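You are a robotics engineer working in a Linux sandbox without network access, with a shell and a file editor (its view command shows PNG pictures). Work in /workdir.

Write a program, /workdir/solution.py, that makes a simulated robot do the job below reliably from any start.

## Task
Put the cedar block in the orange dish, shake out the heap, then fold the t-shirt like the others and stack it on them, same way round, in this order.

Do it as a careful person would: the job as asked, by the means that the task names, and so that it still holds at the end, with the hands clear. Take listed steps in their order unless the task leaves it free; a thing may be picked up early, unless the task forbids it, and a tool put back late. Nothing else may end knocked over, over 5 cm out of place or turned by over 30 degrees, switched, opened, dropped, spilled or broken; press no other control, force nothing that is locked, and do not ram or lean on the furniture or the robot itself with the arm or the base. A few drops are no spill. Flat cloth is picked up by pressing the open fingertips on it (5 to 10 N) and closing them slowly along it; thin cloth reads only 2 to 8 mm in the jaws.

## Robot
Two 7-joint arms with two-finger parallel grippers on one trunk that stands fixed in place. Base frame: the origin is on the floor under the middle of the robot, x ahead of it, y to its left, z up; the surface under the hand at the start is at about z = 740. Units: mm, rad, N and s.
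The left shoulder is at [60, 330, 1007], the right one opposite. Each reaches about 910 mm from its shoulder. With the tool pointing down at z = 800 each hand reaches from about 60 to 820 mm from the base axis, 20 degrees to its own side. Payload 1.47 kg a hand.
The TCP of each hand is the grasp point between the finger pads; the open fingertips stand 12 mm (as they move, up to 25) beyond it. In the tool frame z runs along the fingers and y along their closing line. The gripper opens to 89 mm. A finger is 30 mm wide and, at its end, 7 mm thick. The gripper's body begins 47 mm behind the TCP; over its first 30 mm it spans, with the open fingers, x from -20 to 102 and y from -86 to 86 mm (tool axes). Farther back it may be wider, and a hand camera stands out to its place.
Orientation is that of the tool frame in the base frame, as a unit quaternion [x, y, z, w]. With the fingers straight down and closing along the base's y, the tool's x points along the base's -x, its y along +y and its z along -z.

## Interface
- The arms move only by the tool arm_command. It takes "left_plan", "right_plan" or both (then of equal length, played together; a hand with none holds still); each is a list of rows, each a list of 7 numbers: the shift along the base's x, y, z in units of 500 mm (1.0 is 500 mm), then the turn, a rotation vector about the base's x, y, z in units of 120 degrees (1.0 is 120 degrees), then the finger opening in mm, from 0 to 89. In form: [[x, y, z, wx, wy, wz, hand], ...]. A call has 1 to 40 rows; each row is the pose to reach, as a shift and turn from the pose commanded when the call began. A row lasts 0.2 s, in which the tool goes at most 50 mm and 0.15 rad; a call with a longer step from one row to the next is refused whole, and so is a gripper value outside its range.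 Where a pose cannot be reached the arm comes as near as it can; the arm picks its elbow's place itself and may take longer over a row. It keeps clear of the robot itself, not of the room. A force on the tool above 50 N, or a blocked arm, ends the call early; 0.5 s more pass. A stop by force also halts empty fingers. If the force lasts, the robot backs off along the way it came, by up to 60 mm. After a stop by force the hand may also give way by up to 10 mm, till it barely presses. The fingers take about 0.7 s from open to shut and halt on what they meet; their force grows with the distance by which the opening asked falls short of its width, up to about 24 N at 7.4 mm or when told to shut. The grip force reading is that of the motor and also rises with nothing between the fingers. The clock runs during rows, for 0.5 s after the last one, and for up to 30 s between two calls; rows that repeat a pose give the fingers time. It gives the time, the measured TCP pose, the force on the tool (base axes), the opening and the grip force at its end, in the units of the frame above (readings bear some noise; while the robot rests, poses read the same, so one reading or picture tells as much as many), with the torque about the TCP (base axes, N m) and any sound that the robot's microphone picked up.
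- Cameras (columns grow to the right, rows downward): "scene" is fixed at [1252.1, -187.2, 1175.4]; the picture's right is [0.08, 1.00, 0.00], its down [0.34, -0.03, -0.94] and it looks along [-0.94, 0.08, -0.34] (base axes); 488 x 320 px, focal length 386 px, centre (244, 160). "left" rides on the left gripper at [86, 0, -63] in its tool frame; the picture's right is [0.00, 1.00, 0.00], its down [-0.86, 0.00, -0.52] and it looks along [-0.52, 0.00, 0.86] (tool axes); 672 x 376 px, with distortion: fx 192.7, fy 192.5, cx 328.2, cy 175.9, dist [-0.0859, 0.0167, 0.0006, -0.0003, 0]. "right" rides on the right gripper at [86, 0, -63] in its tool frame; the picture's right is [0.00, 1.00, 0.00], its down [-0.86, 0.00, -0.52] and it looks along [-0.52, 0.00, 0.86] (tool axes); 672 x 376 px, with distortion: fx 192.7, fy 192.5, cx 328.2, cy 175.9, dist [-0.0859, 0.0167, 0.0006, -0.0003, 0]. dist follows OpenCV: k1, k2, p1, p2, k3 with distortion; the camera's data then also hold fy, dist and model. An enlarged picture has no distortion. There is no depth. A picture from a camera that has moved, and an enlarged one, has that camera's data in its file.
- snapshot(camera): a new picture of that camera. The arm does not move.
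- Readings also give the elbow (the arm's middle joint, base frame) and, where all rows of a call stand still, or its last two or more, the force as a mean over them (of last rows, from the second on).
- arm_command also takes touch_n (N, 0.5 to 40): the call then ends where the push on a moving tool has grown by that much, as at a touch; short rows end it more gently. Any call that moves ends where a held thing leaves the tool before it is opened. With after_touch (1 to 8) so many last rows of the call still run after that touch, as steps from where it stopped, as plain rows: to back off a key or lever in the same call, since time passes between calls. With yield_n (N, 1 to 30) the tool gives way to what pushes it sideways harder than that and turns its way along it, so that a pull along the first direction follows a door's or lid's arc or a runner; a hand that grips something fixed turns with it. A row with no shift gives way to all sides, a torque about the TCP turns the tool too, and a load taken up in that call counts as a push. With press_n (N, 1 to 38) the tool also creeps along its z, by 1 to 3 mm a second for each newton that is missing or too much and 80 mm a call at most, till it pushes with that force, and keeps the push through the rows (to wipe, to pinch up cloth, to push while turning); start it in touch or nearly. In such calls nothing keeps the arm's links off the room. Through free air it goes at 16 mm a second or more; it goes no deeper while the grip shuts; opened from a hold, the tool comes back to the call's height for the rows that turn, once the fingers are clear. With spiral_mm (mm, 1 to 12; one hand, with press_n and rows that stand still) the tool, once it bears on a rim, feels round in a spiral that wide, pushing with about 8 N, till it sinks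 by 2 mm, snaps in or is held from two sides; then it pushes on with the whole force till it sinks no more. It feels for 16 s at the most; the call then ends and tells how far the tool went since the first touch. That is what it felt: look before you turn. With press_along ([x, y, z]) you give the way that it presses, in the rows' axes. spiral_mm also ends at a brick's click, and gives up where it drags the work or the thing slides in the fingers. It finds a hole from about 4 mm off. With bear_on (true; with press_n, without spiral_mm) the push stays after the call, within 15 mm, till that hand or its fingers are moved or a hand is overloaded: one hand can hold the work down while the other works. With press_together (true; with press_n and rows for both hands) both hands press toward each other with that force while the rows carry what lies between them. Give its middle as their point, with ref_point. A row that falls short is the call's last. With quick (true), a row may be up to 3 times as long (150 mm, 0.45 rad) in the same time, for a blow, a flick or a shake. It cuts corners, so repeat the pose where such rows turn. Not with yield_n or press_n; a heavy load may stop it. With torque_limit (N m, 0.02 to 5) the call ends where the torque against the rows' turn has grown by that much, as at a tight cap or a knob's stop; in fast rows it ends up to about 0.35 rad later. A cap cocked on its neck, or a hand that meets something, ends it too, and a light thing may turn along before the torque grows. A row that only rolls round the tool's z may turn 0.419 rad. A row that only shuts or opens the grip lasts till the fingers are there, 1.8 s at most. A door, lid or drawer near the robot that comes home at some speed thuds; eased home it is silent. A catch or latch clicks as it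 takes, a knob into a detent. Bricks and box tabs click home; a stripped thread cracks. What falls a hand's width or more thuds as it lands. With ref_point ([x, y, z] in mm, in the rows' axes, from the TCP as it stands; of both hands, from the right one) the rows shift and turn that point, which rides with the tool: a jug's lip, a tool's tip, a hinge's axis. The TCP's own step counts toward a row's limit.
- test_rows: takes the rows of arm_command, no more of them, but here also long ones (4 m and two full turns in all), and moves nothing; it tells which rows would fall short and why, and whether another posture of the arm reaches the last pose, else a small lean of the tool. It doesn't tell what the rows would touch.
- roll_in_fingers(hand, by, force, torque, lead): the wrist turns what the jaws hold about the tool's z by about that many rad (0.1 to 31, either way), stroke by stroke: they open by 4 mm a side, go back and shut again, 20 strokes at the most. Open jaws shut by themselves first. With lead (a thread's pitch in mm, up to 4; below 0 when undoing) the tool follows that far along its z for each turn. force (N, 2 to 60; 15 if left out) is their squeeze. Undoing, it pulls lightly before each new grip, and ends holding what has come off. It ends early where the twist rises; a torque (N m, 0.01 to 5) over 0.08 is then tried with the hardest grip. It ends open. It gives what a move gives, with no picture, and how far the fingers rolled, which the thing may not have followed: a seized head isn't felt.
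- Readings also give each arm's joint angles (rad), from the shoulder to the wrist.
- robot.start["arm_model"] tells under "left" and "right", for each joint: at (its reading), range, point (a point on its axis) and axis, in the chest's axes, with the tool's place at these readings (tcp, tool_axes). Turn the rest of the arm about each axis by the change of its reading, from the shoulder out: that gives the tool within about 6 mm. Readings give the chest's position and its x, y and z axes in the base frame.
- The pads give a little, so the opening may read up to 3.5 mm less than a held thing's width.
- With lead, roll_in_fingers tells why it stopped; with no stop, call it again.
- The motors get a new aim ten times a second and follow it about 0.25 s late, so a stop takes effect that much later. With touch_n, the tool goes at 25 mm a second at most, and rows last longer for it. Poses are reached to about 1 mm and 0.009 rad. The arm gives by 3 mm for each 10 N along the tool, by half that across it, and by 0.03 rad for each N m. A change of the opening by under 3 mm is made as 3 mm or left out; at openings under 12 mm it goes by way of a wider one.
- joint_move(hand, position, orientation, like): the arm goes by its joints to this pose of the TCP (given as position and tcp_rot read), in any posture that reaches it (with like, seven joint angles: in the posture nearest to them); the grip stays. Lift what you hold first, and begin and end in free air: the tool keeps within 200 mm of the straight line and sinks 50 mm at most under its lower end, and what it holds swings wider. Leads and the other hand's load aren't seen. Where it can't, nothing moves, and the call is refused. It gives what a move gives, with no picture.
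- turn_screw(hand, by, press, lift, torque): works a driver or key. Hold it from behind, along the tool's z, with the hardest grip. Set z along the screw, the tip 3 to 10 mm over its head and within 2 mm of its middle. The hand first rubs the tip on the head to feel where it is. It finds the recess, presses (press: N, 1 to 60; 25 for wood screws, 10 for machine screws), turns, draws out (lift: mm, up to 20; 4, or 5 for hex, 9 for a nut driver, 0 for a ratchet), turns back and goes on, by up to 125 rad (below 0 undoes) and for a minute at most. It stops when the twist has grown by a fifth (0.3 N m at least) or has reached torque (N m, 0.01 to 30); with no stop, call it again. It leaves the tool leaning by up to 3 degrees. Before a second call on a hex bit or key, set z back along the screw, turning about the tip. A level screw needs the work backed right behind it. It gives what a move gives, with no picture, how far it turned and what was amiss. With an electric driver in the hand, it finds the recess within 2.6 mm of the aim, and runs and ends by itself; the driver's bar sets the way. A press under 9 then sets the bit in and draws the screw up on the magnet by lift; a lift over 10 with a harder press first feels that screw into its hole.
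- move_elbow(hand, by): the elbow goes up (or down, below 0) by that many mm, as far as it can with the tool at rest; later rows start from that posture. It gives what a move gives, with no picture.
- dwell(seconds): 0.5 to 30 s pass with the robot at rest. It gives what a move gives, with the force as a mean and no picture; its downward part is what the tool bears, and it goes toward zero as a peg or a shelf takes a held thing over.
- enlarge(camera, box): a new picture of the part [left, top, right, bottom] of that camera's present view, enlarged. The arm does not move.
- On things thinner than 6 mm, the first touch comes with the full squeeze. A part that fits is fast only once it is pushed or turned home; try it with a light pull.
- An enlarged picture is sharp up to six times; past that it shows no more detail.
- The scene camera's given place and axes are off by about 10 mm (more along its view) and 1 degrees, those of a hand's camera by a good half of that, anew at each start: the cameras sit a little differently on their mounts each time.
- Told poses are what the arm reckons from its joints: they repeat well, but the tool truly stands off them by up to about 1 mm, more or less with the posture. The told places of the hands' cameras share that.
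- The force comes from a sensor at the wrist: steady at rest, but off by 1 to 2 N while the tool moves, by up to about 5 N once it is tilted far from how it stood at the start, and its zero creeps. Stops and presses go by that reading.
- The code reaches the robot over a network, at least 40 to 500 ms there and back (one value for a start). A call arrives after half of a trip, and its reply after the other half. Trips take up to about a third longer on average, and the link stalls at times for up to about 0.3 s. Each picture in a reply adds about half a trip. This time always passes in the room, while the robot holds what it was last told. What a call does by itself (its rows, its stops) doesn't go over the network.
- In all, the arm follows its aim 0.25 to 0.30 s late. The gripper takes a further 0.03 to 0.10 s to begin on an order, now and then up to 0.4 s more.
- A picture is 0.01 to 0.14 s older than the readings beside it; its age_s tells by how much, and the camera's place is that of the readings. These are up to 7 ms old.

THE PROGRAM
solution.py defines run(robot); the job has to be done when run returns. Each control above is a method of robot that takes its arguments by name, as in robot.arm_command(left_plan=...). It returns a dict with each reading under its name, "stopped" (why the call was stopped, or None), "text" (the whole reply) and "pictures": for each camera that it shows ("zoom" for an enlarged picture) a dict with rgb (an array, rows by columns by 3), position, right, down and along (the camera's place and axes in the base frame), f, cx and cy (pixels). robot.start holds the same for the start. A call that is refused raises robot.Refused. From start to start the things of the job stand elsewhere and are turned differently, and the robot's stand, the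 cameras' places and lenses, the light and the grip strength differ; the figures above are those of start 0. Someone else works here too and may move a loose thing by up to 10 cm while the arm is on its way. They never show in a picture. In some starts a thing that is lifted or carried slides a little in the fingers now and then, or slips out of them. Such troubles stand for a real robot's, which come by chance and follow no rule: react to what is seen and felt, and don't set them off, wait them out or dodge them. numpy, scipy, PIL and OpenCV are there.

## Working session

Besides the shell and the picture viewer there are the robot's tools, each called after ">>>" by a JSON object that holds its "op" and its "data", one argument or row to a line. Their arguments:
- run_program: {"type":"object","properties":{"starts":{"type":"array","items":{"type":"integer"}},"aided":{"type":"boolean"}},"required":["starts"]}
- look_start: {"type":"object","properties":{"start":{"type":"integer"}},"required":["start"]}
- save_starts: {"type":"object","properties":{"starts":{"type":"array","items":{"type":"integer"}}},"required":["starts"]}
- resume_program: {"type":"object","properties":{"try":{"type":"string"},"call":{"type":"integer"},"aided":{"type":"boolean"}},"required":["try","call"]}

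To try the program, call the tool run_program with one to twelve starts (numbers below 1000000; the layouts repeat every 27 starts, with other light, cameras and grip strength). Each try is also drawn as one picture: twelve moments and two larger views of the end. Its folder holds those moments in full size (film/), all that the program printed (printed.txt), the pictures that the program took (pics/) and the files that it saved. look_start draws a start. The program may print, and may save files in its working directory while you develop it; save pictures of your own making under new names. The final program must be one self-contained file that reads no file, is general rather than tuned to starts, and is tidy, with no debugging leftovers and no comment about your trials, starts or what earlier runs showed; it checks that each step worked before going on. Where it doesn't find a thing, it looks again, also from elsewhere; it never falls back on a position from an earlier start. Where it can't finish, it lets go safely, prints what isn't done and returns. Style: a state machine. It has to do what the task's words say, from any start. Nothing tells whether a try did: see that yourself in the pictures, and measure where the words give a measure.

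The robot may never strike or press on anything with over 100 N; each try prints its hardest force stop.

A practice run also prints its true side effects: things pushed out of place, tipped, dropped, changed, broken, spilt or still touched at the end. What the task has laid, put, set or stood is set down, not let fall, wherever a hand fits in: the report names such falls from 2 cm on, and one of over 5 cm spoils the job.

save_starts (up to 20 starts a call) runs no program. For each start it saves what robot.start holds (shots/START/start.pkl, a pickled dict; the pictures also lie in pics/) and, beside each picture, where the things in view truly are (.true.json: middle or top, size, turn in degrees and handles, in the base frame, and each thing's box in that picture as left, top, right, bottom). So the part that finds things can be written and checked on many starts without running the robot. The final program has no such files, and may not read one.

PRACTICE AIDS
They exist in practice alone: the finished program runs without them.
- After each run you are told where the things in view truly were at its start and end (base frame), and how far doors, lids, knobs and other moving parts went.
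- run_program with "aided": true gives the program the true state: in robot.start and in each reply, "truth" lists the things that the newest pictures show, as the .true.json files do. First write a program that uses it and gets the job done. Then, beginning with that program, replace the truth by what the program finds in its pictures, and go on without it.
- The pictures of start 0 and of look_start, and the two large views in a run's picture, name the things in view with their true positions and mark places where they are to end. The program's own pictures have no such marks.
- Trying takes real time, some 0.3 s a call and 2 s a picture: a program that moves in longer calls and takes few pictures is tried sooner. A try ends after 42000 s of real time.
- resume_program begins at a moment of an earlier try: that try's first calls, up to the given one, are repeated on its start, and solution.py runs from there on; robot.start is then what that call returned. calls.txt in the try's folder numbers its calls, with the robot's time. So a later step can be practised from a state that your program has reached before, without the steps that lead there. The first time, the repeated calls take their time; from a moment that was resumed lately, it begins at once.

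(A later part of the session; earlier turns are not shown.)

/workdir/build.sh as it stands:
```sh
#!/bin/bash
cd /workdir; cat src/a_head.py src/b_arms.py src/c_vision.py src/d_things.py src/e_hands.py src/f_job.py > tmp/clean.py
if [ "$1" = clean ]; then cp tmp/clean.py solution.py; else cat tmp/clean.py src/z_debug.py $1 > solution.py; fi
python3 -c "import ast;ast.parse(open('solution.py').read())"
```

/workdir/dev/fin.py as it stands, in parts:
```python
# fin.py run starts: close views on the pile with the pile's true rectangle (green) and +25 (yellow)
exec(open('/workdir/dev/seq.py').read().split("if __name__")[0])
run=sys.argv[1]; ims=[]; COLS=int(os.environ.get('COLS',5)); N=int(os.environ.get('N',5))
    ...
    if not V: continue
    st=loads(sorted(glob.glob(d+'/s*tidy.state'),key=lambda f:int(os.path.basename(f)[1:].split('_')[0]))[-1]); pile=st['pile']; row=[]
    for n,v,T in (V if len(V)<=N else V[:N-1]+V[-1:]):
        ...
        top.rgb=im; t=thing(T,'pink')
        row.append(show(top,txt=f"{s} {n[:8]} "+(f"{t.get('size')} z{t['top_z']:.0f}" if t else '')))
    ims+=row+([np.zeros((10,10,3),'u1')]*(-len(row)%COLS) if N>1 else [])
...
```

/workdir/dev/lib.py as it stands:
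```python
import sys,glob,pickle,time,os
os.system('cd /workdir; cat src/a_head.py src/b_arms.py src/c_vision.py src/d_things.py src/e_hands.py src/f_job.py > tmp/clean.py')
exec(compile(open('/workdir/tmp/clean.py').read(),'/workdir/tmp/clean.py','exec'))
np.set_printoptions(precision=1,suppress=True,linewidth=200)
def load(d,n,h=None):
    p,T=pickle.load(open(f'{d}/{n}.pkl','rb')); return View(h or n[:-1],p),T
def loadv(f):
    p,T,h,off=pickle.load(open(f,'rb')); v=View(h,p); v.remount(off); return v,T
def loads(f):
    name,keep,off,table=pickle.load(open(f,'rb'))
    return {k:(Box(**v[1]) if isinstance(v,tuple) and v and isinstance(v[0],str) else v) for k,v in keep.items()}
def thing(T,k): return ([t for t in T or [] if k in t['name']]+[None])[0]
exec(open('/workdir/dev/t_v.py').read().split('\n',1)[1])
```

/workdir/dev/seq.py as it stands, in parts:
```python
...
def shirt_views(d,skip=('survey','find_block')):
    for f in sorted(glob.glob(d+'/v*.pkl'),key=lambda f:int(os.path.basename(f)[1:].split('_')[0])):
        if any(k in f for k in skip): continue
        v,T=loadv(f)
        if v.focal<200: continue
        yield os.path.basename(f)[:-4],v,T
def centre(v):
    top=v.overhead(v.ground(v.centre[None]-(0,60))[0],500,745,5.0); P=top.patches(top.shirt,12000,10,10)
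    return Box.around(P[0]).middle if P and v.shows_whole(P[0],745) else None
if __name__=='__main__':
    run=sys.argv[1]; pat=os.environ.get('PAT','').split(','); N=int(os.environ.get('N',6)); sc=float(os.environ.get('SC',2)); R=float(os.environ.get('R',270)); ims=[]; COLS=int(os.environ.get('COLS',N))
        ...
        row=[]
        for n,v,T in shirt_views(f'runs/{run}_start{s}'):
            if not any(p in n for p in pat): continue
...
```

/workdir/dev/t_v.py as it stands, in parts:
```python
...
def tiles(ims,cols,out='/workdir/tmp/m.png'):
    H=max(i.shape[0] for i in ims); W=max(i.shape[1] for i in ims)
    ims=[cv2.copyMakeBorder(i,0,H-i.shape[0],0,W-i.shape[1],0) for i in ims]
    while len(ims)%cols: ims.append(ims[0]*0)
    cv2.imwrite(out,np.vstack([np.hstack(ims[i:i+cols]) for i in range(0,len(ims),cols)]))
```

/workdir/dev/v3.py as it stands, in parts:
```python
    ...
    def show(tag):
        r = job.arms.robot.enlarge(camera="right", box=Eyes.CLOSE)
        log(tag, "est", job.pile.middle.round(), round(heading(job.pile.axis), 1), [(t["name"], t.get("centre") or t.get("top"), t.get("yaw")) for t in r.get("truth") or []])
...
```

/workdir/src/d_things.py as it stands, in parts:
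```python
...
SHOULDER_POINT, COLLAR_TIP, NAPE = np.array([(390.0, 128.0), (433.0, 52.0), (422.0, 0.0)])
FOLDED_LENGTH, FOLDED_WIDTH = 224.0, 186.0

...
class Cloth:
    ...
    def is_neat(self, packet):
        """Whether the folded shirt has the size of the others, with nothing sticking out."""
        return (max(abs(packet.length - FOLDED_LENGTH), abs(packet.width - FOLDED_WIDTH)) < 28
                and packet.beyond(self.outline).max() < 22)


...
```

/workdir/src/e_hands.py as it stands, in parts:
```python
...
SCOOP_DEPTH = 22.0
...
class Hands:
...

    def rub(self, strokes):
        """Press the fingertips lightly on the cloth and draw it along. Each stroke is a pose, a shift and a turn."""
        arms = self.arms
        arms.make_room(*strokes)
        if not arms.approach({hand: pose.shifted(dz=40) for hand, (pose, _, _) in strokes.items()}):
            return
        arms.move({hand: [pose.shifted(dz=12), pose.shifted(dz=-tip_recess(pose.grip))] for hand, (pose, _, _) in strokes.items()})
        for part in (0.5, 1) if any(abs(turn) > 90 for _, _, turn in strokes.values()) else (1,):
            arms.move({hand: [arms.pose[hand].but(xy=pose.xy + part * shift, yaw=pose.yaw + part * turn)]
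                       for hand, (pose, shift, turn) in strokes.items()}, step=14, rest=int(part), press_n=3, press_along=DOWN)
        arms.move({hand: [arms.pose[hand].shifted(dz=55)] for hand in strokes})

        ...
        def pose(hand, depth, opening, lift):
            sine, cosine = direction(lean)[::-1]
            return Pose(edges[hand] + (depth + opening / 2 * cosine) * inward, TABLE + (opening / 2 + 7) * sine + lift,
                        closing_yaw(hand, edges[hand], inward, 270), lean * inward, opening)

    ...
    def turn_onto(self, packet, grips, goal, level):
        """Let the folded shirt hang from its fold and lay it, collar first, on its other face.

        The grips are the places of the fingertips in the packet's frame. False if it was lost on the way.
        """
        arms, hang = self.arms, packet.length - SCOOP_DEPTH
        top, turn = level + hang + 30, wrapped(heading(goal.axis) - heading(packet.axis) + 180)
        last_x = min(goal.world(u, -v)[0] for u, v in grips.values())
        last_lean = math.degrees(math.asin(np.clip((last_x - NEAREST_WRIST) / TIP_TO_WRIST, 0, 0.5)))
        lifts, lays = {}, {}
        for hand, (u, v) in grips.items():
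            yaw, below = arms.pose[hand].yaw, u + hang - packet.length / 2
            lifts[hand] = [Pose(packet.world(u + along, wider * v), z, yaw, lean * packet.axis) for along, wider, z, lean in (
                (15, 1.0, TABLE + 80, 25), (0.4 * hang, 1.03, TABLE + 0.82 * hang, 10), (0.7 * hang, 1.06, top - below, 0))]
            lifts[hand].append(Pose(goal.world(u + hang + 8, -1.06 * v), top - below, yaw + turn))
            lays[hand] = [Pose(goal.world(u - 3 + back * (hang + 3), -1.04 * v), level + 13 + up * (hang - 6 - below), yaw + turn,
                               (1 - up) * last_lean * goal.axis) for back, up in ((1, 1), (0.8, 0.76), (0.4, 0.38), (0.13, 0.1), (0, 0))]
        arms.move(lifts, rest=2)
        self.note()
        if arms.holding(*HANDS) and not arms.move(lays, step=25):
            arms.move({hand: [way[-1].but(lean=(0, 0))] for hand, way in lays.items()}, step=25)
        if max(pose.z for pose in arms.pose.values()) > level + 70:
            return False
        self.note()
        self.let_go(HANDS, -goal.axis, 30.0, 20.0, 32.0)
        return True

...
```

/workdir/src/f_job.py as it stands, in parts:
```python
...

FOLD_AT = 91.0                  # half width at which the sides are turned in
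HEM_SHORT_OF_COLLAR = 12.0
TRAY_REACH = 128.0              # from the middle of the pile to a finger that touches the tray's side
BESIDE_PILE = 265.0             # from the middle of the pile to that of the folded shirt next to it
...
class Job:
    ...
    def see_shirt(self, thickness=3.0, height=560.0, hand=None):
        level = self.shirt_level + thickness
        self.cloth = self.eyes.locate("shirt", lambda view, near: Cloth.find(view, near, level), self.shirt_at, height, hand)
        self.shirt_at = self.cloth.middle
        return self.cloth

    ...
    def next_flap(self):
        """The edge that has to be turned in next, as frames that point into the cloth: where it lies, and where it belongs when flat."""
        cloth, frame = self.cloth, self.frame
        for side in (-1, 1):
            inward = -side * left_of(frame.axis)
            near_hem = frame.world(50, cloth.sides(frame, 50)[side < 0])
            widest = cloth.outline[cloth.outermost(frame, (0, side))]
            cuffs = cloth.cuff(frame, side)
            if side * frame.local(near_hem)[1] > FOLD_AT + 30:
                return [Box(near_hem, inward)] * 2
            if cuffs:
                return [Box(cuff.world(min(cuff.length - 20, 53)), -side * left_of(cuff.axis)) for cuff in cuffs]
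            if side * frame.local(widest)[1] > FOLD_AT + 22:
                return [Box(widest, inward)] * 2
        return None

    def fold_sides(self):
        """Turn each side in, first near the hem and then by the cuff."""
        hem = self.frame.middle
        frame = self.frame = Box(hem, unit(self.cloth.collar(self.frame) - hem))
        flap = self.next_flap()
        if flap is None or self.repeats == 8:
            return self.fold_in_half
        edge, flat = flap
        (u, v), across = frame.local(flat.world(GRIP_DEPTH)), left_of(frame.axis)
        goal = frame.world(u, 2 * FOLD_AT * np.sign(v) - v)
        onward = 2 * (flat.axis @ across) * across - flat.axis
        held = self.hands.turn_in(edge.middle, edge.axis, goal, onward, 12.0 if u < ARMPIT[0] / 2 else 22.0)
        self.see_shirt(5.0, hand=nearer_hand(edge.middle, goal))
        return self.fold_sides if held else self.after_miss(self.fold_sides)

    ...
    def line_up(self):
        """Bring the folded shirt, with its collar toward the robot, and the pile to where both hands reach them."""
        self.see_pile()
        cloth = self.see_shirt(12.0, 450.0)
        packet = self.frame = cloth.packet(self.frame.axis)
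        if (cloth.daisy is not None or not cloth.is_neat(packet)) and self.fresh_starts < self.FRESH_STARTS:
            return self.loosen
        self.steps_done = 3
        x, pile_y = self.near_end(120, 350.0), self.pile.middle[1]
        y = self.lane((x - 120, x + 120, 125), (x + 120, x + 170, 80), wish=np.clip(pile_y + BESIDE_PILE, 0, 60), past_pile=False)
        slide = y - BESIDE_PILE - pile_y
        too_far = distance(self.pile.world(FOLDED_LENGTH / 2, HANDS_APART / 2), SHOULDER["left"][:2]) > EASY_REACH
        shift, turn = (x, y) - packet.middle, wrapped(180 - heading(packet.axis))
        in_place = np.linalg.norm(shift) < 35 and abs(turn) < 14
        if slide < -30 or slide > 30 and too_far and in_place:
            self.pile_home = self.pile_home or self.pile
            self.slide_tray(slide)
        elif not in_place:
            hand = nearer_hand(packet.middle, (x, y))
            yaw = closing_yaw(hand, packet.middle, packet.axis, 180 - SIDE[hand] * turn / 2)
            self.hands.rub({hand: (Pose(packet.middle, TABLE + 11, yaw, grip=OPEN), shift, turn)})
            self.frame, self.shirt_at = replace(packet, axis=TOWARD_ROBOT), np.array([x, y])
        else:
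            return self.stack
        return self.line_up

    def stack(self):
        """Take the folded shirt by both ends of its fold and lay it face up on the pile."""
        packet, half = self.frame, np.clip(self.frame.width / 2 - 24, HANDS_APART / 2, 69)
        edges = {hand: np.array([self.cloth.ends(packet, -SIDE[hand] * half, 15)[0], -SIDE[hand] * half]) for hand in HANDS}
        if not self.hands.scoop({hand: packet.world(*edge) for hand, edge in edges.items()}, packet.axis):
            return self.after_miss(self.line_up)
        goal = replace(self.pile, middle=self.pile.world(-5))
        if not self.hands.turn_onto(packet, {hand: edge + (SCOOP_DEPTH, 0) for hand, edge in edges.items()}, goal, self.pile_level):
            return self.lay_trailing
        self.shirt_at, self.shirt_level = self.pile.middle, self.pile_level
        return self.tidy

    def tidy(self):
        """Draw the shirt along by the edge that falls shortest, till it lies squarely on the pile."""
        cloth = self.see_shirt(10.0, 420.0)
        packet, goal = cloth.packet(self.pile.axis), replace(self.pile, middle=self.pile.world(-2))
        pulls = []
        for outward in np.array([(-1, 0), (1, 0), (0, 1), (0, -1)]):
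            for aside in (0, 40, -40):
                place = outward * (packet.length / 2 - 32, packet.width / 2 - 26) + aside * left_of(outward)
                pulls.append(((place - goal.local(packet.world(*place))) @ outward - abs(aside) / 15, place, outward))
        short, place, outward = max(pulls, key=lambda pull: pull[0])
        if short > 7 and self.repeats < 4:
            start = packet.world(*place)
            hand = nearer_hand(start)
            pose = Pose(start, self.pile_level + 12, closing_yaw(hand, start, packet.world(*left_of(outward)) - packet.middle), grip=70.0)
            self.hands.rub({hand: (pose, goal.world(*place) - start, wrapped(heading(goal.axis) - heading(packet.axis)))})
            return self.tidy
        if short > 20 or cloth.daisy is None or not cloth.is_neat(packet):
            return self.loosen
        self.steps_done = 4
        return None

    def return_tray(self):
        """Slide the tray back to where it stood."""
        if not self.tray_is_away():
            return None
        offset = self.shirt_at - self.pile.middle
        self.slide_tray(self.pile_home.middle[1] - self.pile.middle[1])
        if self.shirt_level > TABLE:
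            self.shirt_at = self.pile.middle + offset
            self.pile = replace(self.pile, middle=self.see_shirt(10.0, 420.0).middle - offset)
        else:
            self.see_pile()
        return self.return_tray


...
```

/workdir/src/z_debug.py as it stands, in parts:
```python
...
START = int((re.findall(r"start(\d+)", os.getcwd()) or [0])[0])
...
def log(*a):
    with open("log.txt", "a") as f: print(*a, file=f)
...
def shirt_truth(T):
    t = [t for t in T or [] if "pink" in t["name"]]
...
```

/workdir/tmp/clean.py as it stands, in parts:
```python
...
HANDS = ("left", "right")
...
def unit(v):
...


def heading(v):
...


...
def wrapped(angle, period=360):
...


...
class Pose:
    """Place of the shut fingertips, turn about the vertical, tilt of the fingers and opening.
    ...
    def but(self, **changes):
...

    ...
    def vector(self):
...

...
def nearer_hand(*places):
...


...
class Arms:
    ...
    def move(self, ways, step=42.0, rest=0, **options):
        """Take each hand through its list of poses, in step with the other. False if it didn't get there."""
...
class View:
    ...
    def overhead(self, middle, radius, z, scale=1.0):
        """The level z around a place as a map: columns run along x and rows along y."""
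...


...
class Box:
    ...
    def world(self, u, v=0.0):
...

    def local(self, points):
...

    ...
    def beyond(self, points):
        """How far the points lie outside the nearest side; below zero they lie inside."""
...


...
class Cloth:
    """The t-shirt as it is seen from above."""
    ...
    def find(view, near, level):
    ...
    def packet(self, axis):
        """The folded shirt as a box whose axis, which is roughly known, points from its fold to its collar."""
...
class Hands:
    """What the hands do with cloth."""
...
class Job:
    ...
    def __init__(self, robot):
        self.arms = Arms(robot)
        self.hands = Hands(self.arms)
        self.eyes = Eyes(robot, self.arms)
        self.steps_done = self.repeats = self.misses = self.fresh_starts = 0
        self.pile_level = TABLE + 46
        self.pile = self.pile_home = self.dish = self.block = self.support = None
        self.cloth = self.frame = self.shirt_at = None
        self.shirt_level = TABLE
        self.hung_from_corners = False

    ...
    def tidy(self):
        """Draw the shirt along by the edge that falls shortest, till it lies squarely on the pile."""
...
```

View /workdir/tmp/m1.png

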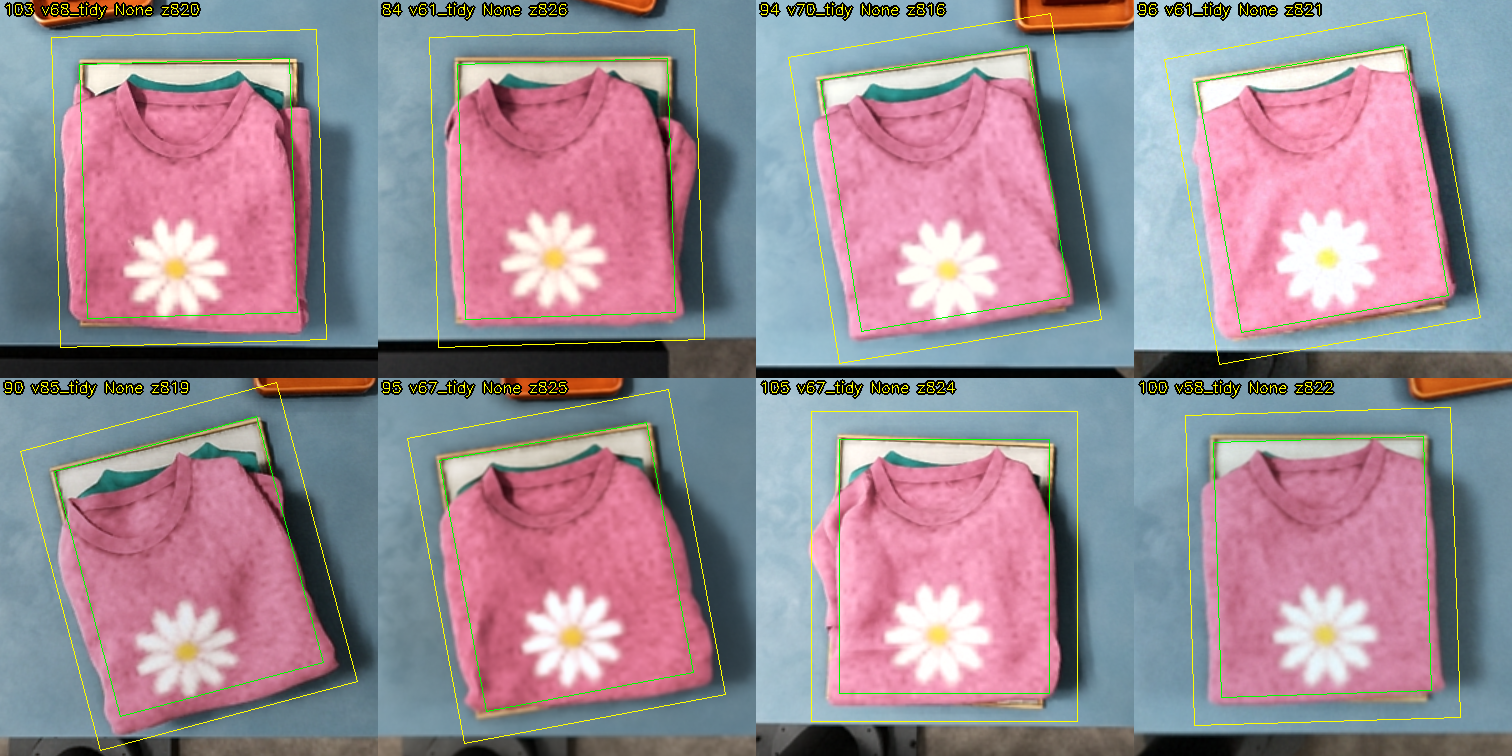

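View /workdir/tmp/m2.png

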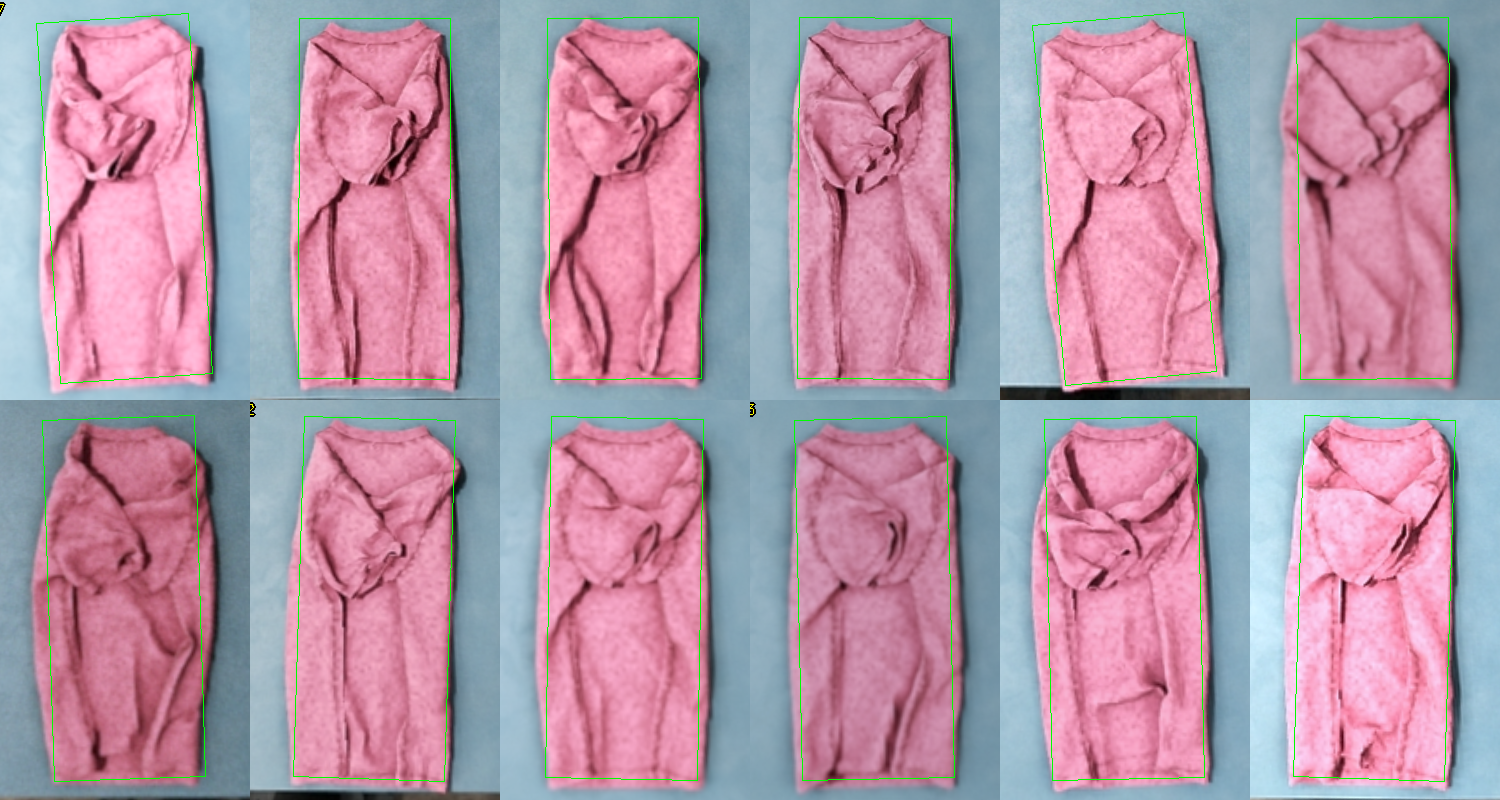

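```bash
cd /workdir; cat > tmp/a.py <<'E'
exec(open('/workdir/dev/seq.py').read().split("if __name__")[0])
ims=[]
for s in (103,84,94,96,90,95,105,100):
    d=f'runs/023_start{s}'
    V=[x for x in shirt_views(d) if 'line_up' in x[0] and centre(x[1]) is not None]
    n,v,T=V[-1]; c=Cloth.find(v,centre(v),752)
    ims.append(show(v.overhead(c.middle,150,752,1.2),txt=f"{s} {n[:8]}"))
    for f in sorted(glob.glob(d+'/n*.png'))[:2]:
        im=cv2.imread(f)[...,::-1]; ims.append(cv2.resize(im,(333,250))[:,41:291].copy())
tiles(ims,6)
E
python3 tmp/a.py; sed -n '/^== stack/,$p' runs/023_start94/log.txt | cut -c1-250 | head -32
```

```text
== stack t=340.1 R4629 calls=178
  t=342.9 R4636 l[470,53,900,258,-34,7,37] w36.0 F[-2,0,0] J[0.5,0.7,-0.1] r[441,-83,899,-281,-34,7,37] w36.0 F[-1,1,1] J[0.5,0.4,-0.1] 
  t=344.6 R4650 l[471,53,762,259,-34,7,37] w36.0 F[-1,0,0] J[0.5,0.9,-0.1] r[440,-82,763,-282,-34,7,37] w36.0 F[-1,0,0] J[0.5,0.6,-0.1] 
  t=346.3 R4689 l[471,53,753,259,-34,7,37] w36.0 F[-1,0,0] J[0.5,0.9,-0.1] r[441,-83,753,-282,-34,7,37] w36.0 F[-1,0,1] J[0.5,0.6,-0.1] stopped in row 5 (right hand): the force on the tool changed by as much as 
  t=348.9 R4788 l[445,58,747,258,-34,7,0] w8.0 F[-2,0,4] J[0.6,0.8,-0.1] r[416,-76,748,-281,-35,7,0] w8.4 F[-3,0,6] J[0.5,0.6,-0.1] 
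  t=353.4 R4990 l[460,-183,1014,279,3,-3,0] w7.2 F[0,-2,0] J[0.8,0.6,0.2] r[486,-327,1012,-261,0,0,0] w7.6 F[-1,3,0] J[0.5,-0.2,-0.5] 
  note {'own_corners': [[468.0, -200.0, 819.0], [489.0, -294.0, 817.0], [459.0, -227.0, 947.0], [476.0, -264.0, 930.0]], 'neck': [492.0, -242.0, 831.0], 'lies_open': 0.08, 'top_z': 1035.0}
  t=357.5 R5184 l[251,-217,801,279,5,1,0] w7.2 F[1,0,2] J[1.3,0.5,-0.0] r[277,-359,801,-260,5,1,0] w8.0 F[2,2,4] J[0.1,-0.9,-0.5] 
  note {'own_corners': [[433.0, -197.0, 794.0], [451.0, -301.0, 797.0], [331.0, -253.0, 792.0], [357.0, -289.0, 796.0]], 'neck': [432.0, -248.0, 798.0], 'lies_open': 0.26, 'top_z': 822.0}
  t=361.4 R5326 l[212,-224,859,279,5,1,32] w32.4 F[0,0,0] J[1.5,0.4,-0.2] r[237,-365,858,-260,5,1,32] w31.6 F[0,0,0] J[0.4,-1.5,-0.7] 
  t=362.6 R5329 l[200,-154,928,279,5,1,32] w32.4 F[0,0,0] J[1.7,0.1,-0.4] r[250,-434,929,-260,5,1,32] w31.6 F[-1,0,0] J[0.4,-1.4,-0.7] 
== tidy t=362.6 R5329 calls=188
  t=365.7 R5337 l[319,540,1130,200,0,0,89] w88.8 F[0,0,0] J[1.3,-1.3,-0.6] 
  t=367.8 R5344 r[294,-273,1054,-180,14,0,89] w88.4 F[0,1,0] J[1.2,-1.2,-0.4] 
  view v62_tidy right {'own_corners': [[434.0, -197.0, 792.0], [451.0, -301.0, 797.0], [331.0, -253.0, 792.0], [358.0, -289.0, 796.0]], 'neck': [434.0, -248.0, 796.0], 'lies_open': 0.29, 'top_z': 818.0}
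  packet [ 340. -270.] 10.3 221 203 out 3
  t=369.8 R5351 r[417,-257,901,-170,0,0,70] w70.4 F[0,0,0] J[1.5,-0.8,-1.1] 
  t=370.9 R5354 r[417,-255,838,-169,0,0,70] w70.4 F[0,0,0] J[1.6,-0.7,-1.3] 
  t=372.1 R5369 r[417,-255,792,-169,0,0,70] w70.4 F[0,0,0] J[1.7,-0.7,-1.5] 
  t=373.4 R5419 r[432,-260,788,-171,0,0,70] w70.4 F[0,0,0] J[1.7,-0.7,-1.6] 
  t=374.7 R5462 r[432,-261,844,-171,0,0,70] w70.4 F[0,0,0] J[1.6,-0.7,-1.3] 
== tidy t=374.7 R5462 calls=196
  t=375.8 R5467 r[431,-260,950,-171,0,0,70] w70.4 F[0,0,0] J[1.5,-0.8,-1.1] 
  t=378.2 R5474 l[319,540,1130,200,0,0,89] w88.8 F[0,1,0] J[1.3,-1.3,-0.6] r[431,-260,950,-171,0,0,70] w70.4 F[-1,1,0] J[0.2,-0.3,0.0] 
  t=379.9 R5479 r[274,-270,1054,-180,14,0,89] w88.4 F[0,1,0] J[0.2,-1.1,0.1] 
  view v64_tidy right {'own_corners': [[435.0, -197.0, 791.0], [454.0, -301.0, 794.0], [331.0, -253.0, 792.0], [358.0, -289.0, 796.0]], 'neck': [436.0, -249.0, 793.0], 'lies_open': 0.29, 'top_z': 817.0}
  packet [ 341. -270.] 9.6 221 202 out 4
  t=381.9 R5486 r[418,-258,900,-170,0,0,70] w69.6 F[-1,0,0] J[0.2,-0.3,0.0] 
  t=383.1 R5489 r[418,-256,838,-170,0,0,70] w69.6 F[0,1,0] J[0.2,-0.2,0.0] 
  t=384.2 R5506 r[418,-257,792,-170,0,0,70] w69.6 F[-1,0,0] J[0.2,-0.1,0.0] 
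  t=385.5 R5555 r[431,-260,788,-170,0,0,70] w69.6 F[-1,1,1] J[0.2,-0.0,0.0] 
  t=386.6 R5592 r[432,-260,843,-170,0,0,70] w69.6 F[-1,0,0] J[0.2,-0.2,0.0] 
```

View /workdir/tmp/m.png

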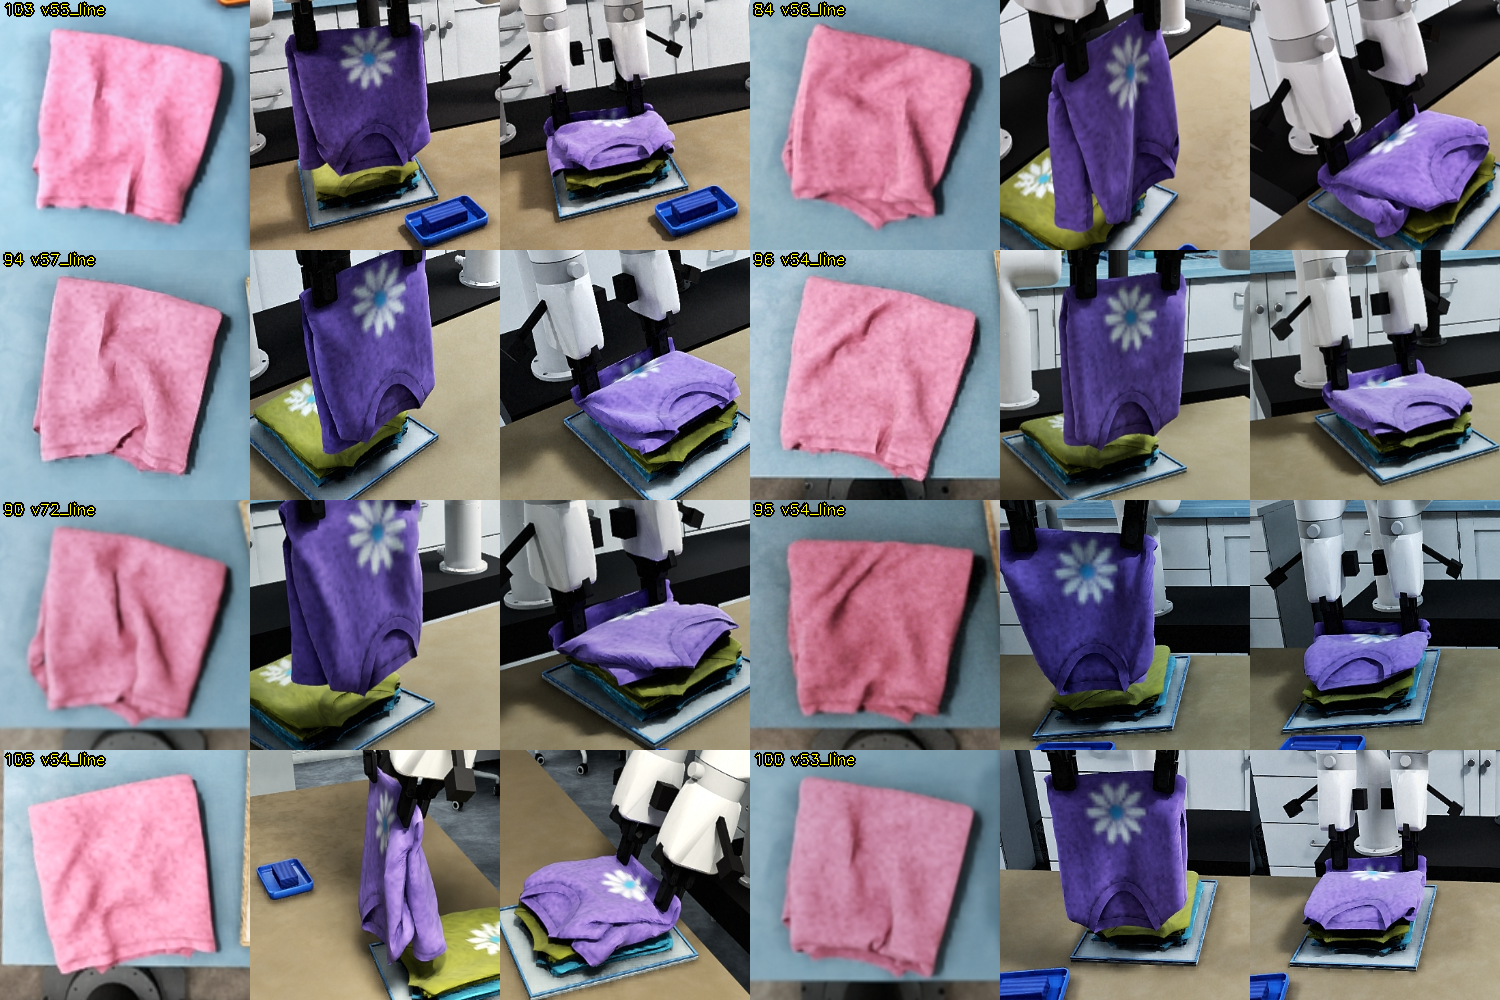

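```bash
cd /workdir; cat > dev/onp.py <<'E'
# offsets of the shirt on the pile
exec(open('/workdir/dev/seq.py').read().split("if __name__")[0])
run=sys.argv[1]
for s in sys.argv[2:]:
    d=f'runs/{run}_start{s}'; V=[x for x in shirt_views(d) if 'tidy' in x[0]]
    if not V: continue
    st=loads(sorted(glob.glob(d+'/s*tidy.state'))[0]); pile=st['pile']; out=[]
    for n,v,T in (V[0],V[-1])[:len(V)]:
        c=Cloth.find(v,pile.middle,st['pile_level']+14); b=c.packet(pile.axis); L=pile.local(c.outline)
        t=thing(T,'pink') if T else None
        out.append(f"mid{pile.local(b.middle).round()} turn{wrapped(heading(b.axis)-heading(pile.axis)):.0f} {b.length:.0f}x{b.width:.0f} out{b.beyond(c.outline).max():.0f} u[{L[:,0].min():.0f},{L[:,0].max():.0f}] v[{L[:,1].min():.0f},{L[:,1].max():.0f}]"+(f" neck{pile.local(t['neck'][:2]).round()} z{t['top_z']:.0f}" if t else ''))
    print(s,f"pile {pile.length:.0f}x{pile.width:.0f} lvl{st['pile_level']:.0f}",' -> '.join(out))
E
python3 dev/onp.py 023 103 84 94 96 90 95 105 100; sed -n '/^== line_up/,$p' runs/023_start88/log.txt | grep -v view | cut -c1-150 | head -36; python3 - <<'E'
import json,glob
for f in glob.glob('/workdir/shots/0/pics/*.true.json')[:1]:
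    print(open(f).read()[:2500])
E
```

```text
103 pile 217x180 lvl786 mid[-15.   2.] turn-4 221x218 out6 u[-133,97] v[-110,113] neck[88.  3.] z821 -> mid[-15.   1.] turn-3 222x218 out5 u[-133,97] v[-111,112] neck[89.  3.] z820
84 pile 215x180 lvl786 mid[-7. -0.] turn-3 229x211 out10 u[-124,106] v[-118,106] neck[89. 16.] z826
94 pile 215x180 lvl786 mid[-16.   6.] turn1 218x201 out3 u[-125,92] v[-99,110] neck[80. 12.] z818 -> mid[-15.   5.] turn0 219x200 out4 u[-125,95] v[-99,108] neck[83. 10.] z816
96 pile 214x179 lvl786 mid[-9.  4.] turn-0 221x211 out5 u[-121,101] v[-103,115] neck[92. -3.] z820 -> mid[-8.  3.] turn0 221x209 out7 u[-121,102] v[-103,114] neck[94. -3.] z821
90 pile 215x180 lvl786 mid[-14.   5.] turn2 228x204 out8 u[-132,100] v[-108,112] neck[80. 32.] z819 -> mid[-15.   5.] turn2 229x204 out8 u[-131,100] v[-107,111] neck[81. 32.] z819
95 pile 214x179 lvl786 mid[-13.   1.] turn-1 221x218 out10 u[-129,96] v[-116,112] neck[87. -1.] z825 -> mid[-12.   0.] turn-3 223x217 out11 u[-129,99] v[-116,111] neck[90. -1.] z825
105 pile 215x178 lvl786 mid[-12.   5.] turn5 223x207 out10 u[-126,104] v[-105,120] neck[91.  9.] z825 -> mid[-10.   5.] turn5 225x207 out10 u[-124,104] v[-105,120] neck[95.  8.] z824
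100 pile 214x180 lvl786 mid[-5.  2.] turn2 228x205 out4 u[-121,110] v[-106,106] neck[98.  2.] z822
== line_up t=234.9 R3805 calls=120
  t=237.5 R3813 l[320,540,1130,200,0,0,89] w88.8 F[1,0,0] J[0.0,-0.5,-0.5] 
  t=239.8 R3819 r[351,-334,1054,-180,14,0,89] w88.8 F[0,0,0] J[0.0,-0.9,-0.0] 
  t=241.9 R3827 r[320,-540,1130,-200,0,0,89] w88.8 F[0,-1,0] J[-0.2,-0.5,-0.4] 
  t=244.9 R3835 l[512,35,1083,180,14,0,89] w88.8 F[0,0,0] J[0.4,0.0,0.3] 
  packet [566.  34.] -1.5 219 202 out 3
  t=247.3 R3843 l[565,34,899,269,0,0,89] w88.8 F[0,0,0] J[0.4,0.4,0.1] 
  t=248.6 R3846 l[566,34,792,269,0,0,89] w88.8 F[0,0,0] J[0.4,0.6,0.1] 
  t=249.7 R3865 l[565,34,738,269,0,0,89] w88.8 F[0,0,1] J[0.4,0.7,0.1] 
  t=253.1 R4012 l[458,17,735,179,0,0,89] w89.1 F[2,0,4] J[0.3,0.5,0.4] 
  t=256.5 R4164 l[350,0,736,90,0,1,89] w88.8 F[2,1,3] J[0.1,0.4,0.8] 
  t=257.6 R4199 l[350,0,790,90,0,1,89] w88.8 F[0,0,0] J[-0.1,0.3,0.9] 
== line_up t=257.6 R4199 calls=132
  t=258.8 R4208 l[350,0,950,90,0,1,89] w88.8 F[0,0,0] J[-0.2,-0.2,1.0] 
  t=260.8 R4213 l[351,0,950,90,0,1,89] w88.8 F[0,0,0] J[0.8,-0.1,0.0] r[320,-540,1130,-200,0,0,89] w88.8 F[0,-1,0] J[-0.2,-0.5,-0.4] 
  t=263.2 R4219 l[319,540,1130,200,0,0,89] w88.8 F[0,0,0] J[0.1,-0.5,-0.5] 
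  t=265.1 R4224 r[350,-335,1054,-180,14,0,89] w88.8 F[0,0,0] J[0.0,-0.9,-0.0] 
  t=267.1 R4231 r[320,-540,1130,-200,0,0,89] w88.8 F[0,0,0] J[-0.1,-0.5,-0.4] 
  t=269.4 R4237 l[287,1,1084,180,14,0,89] w88.8 F[1,0,0] J[0.2,-0.5,0.7] 
  packet [350. -16.] -163.3 220 197 out 3
  t=271.8 R4245 l[321,539,1130,200,0,0,89] w88.8 F[1,0,0] J[0.0,-0.5,-0.5] 
  t=274.6 R4253 r[350,-16,900,-73,0,0,89] w88.8 F[0,-1,0] J[0.7,-0.1,0.1] 
  t=275.8 R4257 r[350,-17,792,-73,0,0,89] w88.8 F[0,-1,1] J[0.7,0.1,0.1] 
  t=276.9 R4275 r[351,-16,738,-73,0,0,89] w88.8 F[0,-2,1] J[0.7,0.3,0.1] 
  t=278.3 R4337 r[349,-1,736,-90,1,0,89] w88.8 F[0,-1,2] J[0.8,0.3,0.1] 
  t=279.4 R4379 r[349,-1,790,-90,0,0,89] w88.8 F[0,-1,-1] J[0.7,0.1,0.1] 
== line_up t=279.4 R4379 calls=146
  t=281.6 R4388 r[351,-333,1054,-180,14,0,89] w88.8 F[0,-1,0] J[0.2,-0.9,-0.1] 
  t=283.7 R4395 r[320,-540,1130,-200,0,0,89] w88.8 F[0,-1,0] J[0.0,-0.5,-0.5] 
  t=285.9 R4401 l[287,0,1083,180,14,0,89] w88.8 F[0,0,0] J[0.2,-0.5,0.7] 
  packet [349. -14.] -164.5 220 198 out 3
  t=288.4 R4409 l[320,540,1130,200,0,0,89] w88.8 F[0,0,0] J[-0.0,-0.5,-0.4] 
  t=290.8 R4415 r[348,-13,899,-74,0,0,89] w88.8 F[0,-1,0] J[0.8,-0.1,-0.0] 
  t=292.1 R4419 r[350,-14,792,-74,0,0,89] w88.8 F[0,0,0] J[0.8,0.1,0.0] 
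  t=293.1 R4439 r[350,-14,738,-75,0,0,89] w88.8 F[0,-1,1] J[0.8,0.3,0.0] 
  t=294.6 R4501 r[350,0,737,-90,0,0,89] w88.8 F[0,-1,2] J[0.9,0.3,-0.0] 
{"time_s": 0.0, "things": [{"name": "cedar block", "centre": [355.0, -492.0, 796.0], "size": [70.0, 38.0, 20.0], "yaw": 170.0, "tilt": 0, "foot_top_z": [786.0, 806.0], "box": [70, 177, 98, 195]}, {"name": "orange dish", "top": [574.0, -469.0, 743.0], "size": [110.0, 80.0], "yaw": -89.0}, {"name": "pink daisy t-shirt", "centre": [627.0, 205.0, 772.0], "corners": [[577.0, 103.0, 744.0], [744.0, 254.0, 748.0], [669.0, 304.0, 742.0], [528.0, 132.0, 743.0]], "top_z": 851.0, "own_corners": [[632.0, 125.0, 741.0], [623.0, 198.0, 741.0], [725.0, 255.0, 741.0], [551.0, 149.0, 741.0]], "lies_open": 0.21, "neck": [648.0, 289.0, 745.0], "box": [354, 194, 482, 285]}, {"name": "folded teal t-shirt", "centre": [354.0, -491.0, 776.0], "size": [189.0, 229.0, 21.0], "yaw": -98.0, "tilt": 0, "foot_top_z": [766.0, 787.0], "box": [30, 175, 133, 216]}, {"name": "folded yellow t-shirt", "centre": [352.0, -493.0, 755.0], "size": [189.0, 229.0, 21.0], "yaw": -101.0, "tilt": 0, "foot_top_z": [743.0, 767.0], "box": [35, 182, 138, 224]}, {"name": "shirt tray", "centre": [351.0, -487.0, 744.0], "size": [220.0, 270.0, 9.0], "yaw": -100.0, "tilt": 0, "foot_top_z": [740.0, 749.0], "box": [13, 182, 150, 236]}, {"name": "orange dish", "centre": [574.0, -469.0, 748.0], "size": [120.0, 90.0, 16.0], "yaw": -89.0, "tilt": 0, "foot_top_z": [740.0, 756.0], "box": [27, 236, 104, 272]}]}
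```

```bash
cd /workdir; cp -r src src_023; python3 - <<'E'
def rep(a,b):
    global s
    assert s.count(a)==1,(s.count(a),a)
    s=s.replace(a,b)
s=open('src/f_job.py').read()
rep('''FOLD_AT = 91.0                  # half width at which the sides are turned in
HEM_SHORT_OF_COLLAR = 12.0
''','''FOLD_AT = 81.0                  # half width at which the sides are turned in; the folds bulge beyond it
HEM_SHORT_OF_COLLAR = 20.0
SPIN_LAG = 16.0                 # the folded shirt twists this much before it follows the fingers
TIDY_FROM = 11.0
''')
rep("> FOLD_AT + 30:","> FOLD_AT + 36:")
rep("> FOLD_AT + 22:","> FOLD_AT + 28:")
rep("goal = frame.world(u, 2 * FOLD_AT * np.sign(v) - v)","goal = frame.world(u, np.sign(v) * min(2 * FOLD_AT - abs(v), abs(v) - 4))")
rep("abs(turn) < 14\n","abs(turn) < 12 + 2 * self.repeats\n")
rep('''            hand = nearer_hand(packet.middle, (x, y))
''','''            hand, turn = nearer_hand(packet.middle, (x, y)), turn + np.clip(2 * turn, -SPIN_LAG, SPIN_LAG)
''')
rep('''        goal = replace(self.pile, middle=self.pile.world(-5))
        if not self.hands.turn_onto(packet, {hand: edge + (SCOOP_DEPTH, 0) for hand, edge in edges.items()}, goal, self.pile_level):
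''','''        if not self.hands.turn_onto(packet, {hand: edge + (SCOOP_DEPTH, 0) for hand, edge in edges.items()}, self.pile, self.pile_level):
''')
rep('''        cloth = self.see_shirt(10.0, 420.0)
        packet, goal = cloth.packet(self.pile.axis), replace(self.pile, middle=self.pile.world(-2))
''','''        cloth, goal = self.see_shirt(12.0, 420.0), self.pile
        packet = cloth.packet(goal.axis)
''')
rep("if short > 7 and self.repeats < 4:","if short > TIDY_FROM and self.repeats < 3:")
rep('''            pose = Pose(start, self.pile_level + 12, closing_yaw''','''            pose = Pose(start, self.pile_level + 6, closing_yaw''')
rep('''            self.hands.rub({hand: (pose, goal.world(*place) - start, wrapped(heading(goal.axis) - heading(packet.axis)))})''',
'''            shift = goal.world(*place) - start
            self.hands.rub({hand: (pose, shift + 5 * unit(shift), wrapped(heading(goal.axis) - heading(packet.axis)))})''')
rep("if short > 20 or cloth.daisy is None or not cloth.is_neat(packet):","if cloth.daisy is None or not cloth.is_neat(packet) or not cloth.covers(goal):")
rep("self.see_shirt(10.0, 420.0).middle - offset","self.see_shirt(12.0, 420.0).middle - offset")
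open('src/f_job.py','w').write(s)

s=open('src/e_hands.py').read()
rep('''        for part in (0.5, 1) if any(abs(turn) > 90 for _, _, turn in strokes.values()) else (1,):
            arms.move({hand: [arms.pose[hand].but(xy=pose.xy + part * shift, yaw=pose.yaw + part * turn)]
''','''        for part in (0.5, 1) if any(abs(turn) > 90 for _, _, turn in strokes.values()) else (1,):
            arms.move({hand: [arms.pose[hand]] * settle + [arms.pose[hand].but(xy=pose.xy + part * shift, yaw=pose.yaw + part * turn)]
''')
rep("def rub(self, strokes):","def rub(self, strokes, settle=0):")
rep('''lays[hand] = [Pose(goal.world(u - 3 + back * (hang + 3), -1.04 * v)''','''lays[hand] = [Pose(goal.world(u + 2 + back * (hang + 3), -1.04 * v)''')
rep("lifts[hand].append(Pose(goal.world(u + hang + 8, -1.06 * v)","lifts[hand].append(Pose(goal.world(u + hang + 13, -1.06 * v)")
open('src/e_hands.py','w').write(s)
s=open('src/f_job.py').read()
rep("wrapped(heading(goal.axis) - heading(packet.axis)))})","wrapped(heading(goal.axis) - heading(packet.axis)))}, 4)")
open('src/f_job.py','w').write(s)

s=open('src/d_things.py').read()
rep("FOLDED_LENGTH, FOLDED_WIDTH = 224.0, 186.0","FOLDED_LENGTH, FOLDED_WIDTH = 228.0, 188.0")
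rep('''        return (max(abs(packet.length - FOLDED_LENGTH), abs(packet.width - FOLDED_WIDTH)) < 28
                and packet.beyond(self.outline).max() < 22)
''','''        return (max(abs(packet.length - FOLDED_LENGTH), abs(packet.width - FOLDED_WIDTH)) < 25
                and packet.beyond(self.outline).max() < 18)

    def covers(self, pile):
        """Whether the folded shirt's edges lie along those of the pile."""
        local = pile.local(self.outline)
        return abs(np.array([-local.min(axis=0), local.max(axis=0)]) - (FOLDED_LENGTH / 2, FOLDED_WIDTH / 2)).max() < 25
''')
open('src/d_things.py','w').write(s)
E
grep -n "goal.world(u" src/e_hands.py; ./build.sh clean; python3 dev/mock.py 0 1 3 22 24 2>&1 | cut -c1-300 | tail -8
```

```text
153:        last_x = min(goal.world(u, -v)[0] for u, v in grips.values())
160:            lifts[hand].append(Pose(goal.world(u + hang + 13, -1.06 * v), top - below, yaw + turn))
161:            lays[hand] = [Pose(goal.world(u + 2 + back * (hang + 3), -1.04 * v), level + 13 + up * (hang - 6 - below), yaw + turn,
0 25 142 {survey:J7r: 171, lane: (0.0), at: ([354.0, -1.0], [354.0, -265.0], 226)}
1 24 134 {lane: (65.0), stack:J7l: 174, at: ([350.0, -0.0], [404.0, -336.0], 0)}
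3 24 135 {survey:J7r: 176, lane: (0.0), at: ([350.0, -0.0], [333.0, -358.0], 0)}
22 26 153 {drag: [-160.0, -300.0], lay_flat:reachr: 13, lane: (330.0), fold_in_half:lowleanr: 42, fold_in_half:reachr: 14, at: ([350.0, 165.0], [335.0, -100.0], -84)}
24 26 143 {drag: [-126.0, 33.0], lane: (-170.0), at: ([399.0, -51.0], [441.0, -315.0], 423)}
['survey', 'find_block', 'move_block', 'find_block', 'take_heap', 'take_heap', 'shake_out', 'judge_shirt', 'lay_flat', 'judge_shirt', 'spread_sleeves', 'spread_sleeves', 'fold_sides', 'fold_sides', 'fold_sides', 'fold_sides', 'fold_sides', 'fold_in_half', 'line_up', 'line_up', 'line_up', 'stack', 't
```

```bash
cd /workdir; cat > dev/v6.py <<'E'
exec_free = None
def _scene(self):
    robot = self.arms.robot; c = robot.start["pictures"]["scene"]
    p = np.mean([self.arms.pose[h].vector()[:3] for h in HANDS], axis=0); p[2] = max(p[2] - 110, 810)
    d = p - c["position"]; x = c["cx"] + c["f"] * (d @ c["right"]) / (d @ c["along"]); y = c["cy"] + c["f"] * (d @ c["down"]) / (d @ c["along"])
    x = int(np.clip(x, 100, 388)); y = int(np.clip(y, 75, 245))
    r = robot.enlarge(camera="scene", box=[x - 100, y - 75, x + 100, y + 75]); STATE["n"] += 1
    cv2.imwrite(f"n{STATE['n']:02d}.png", r["pictures"]["zoom"]["rgb"][..., ::-1]); log("  note", shirt_truth(r.get("truth")))
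Hands.note = _scene
OFF = {110: (-18, 0), 114: (17, 0), 119: (0, 17), 124: (0, -17), 129: (-14, 12)}.get(START, (0, 0))
_onto = Hands.turn_onto
Hands.turn_onto = lambda self, packet, grips, goal, level: _onto(self, packet, grips, replace(goal, middle=goal.world(*OFF)), level)
E
./build.sh dev/v6.py
```

```text
(no output)
```

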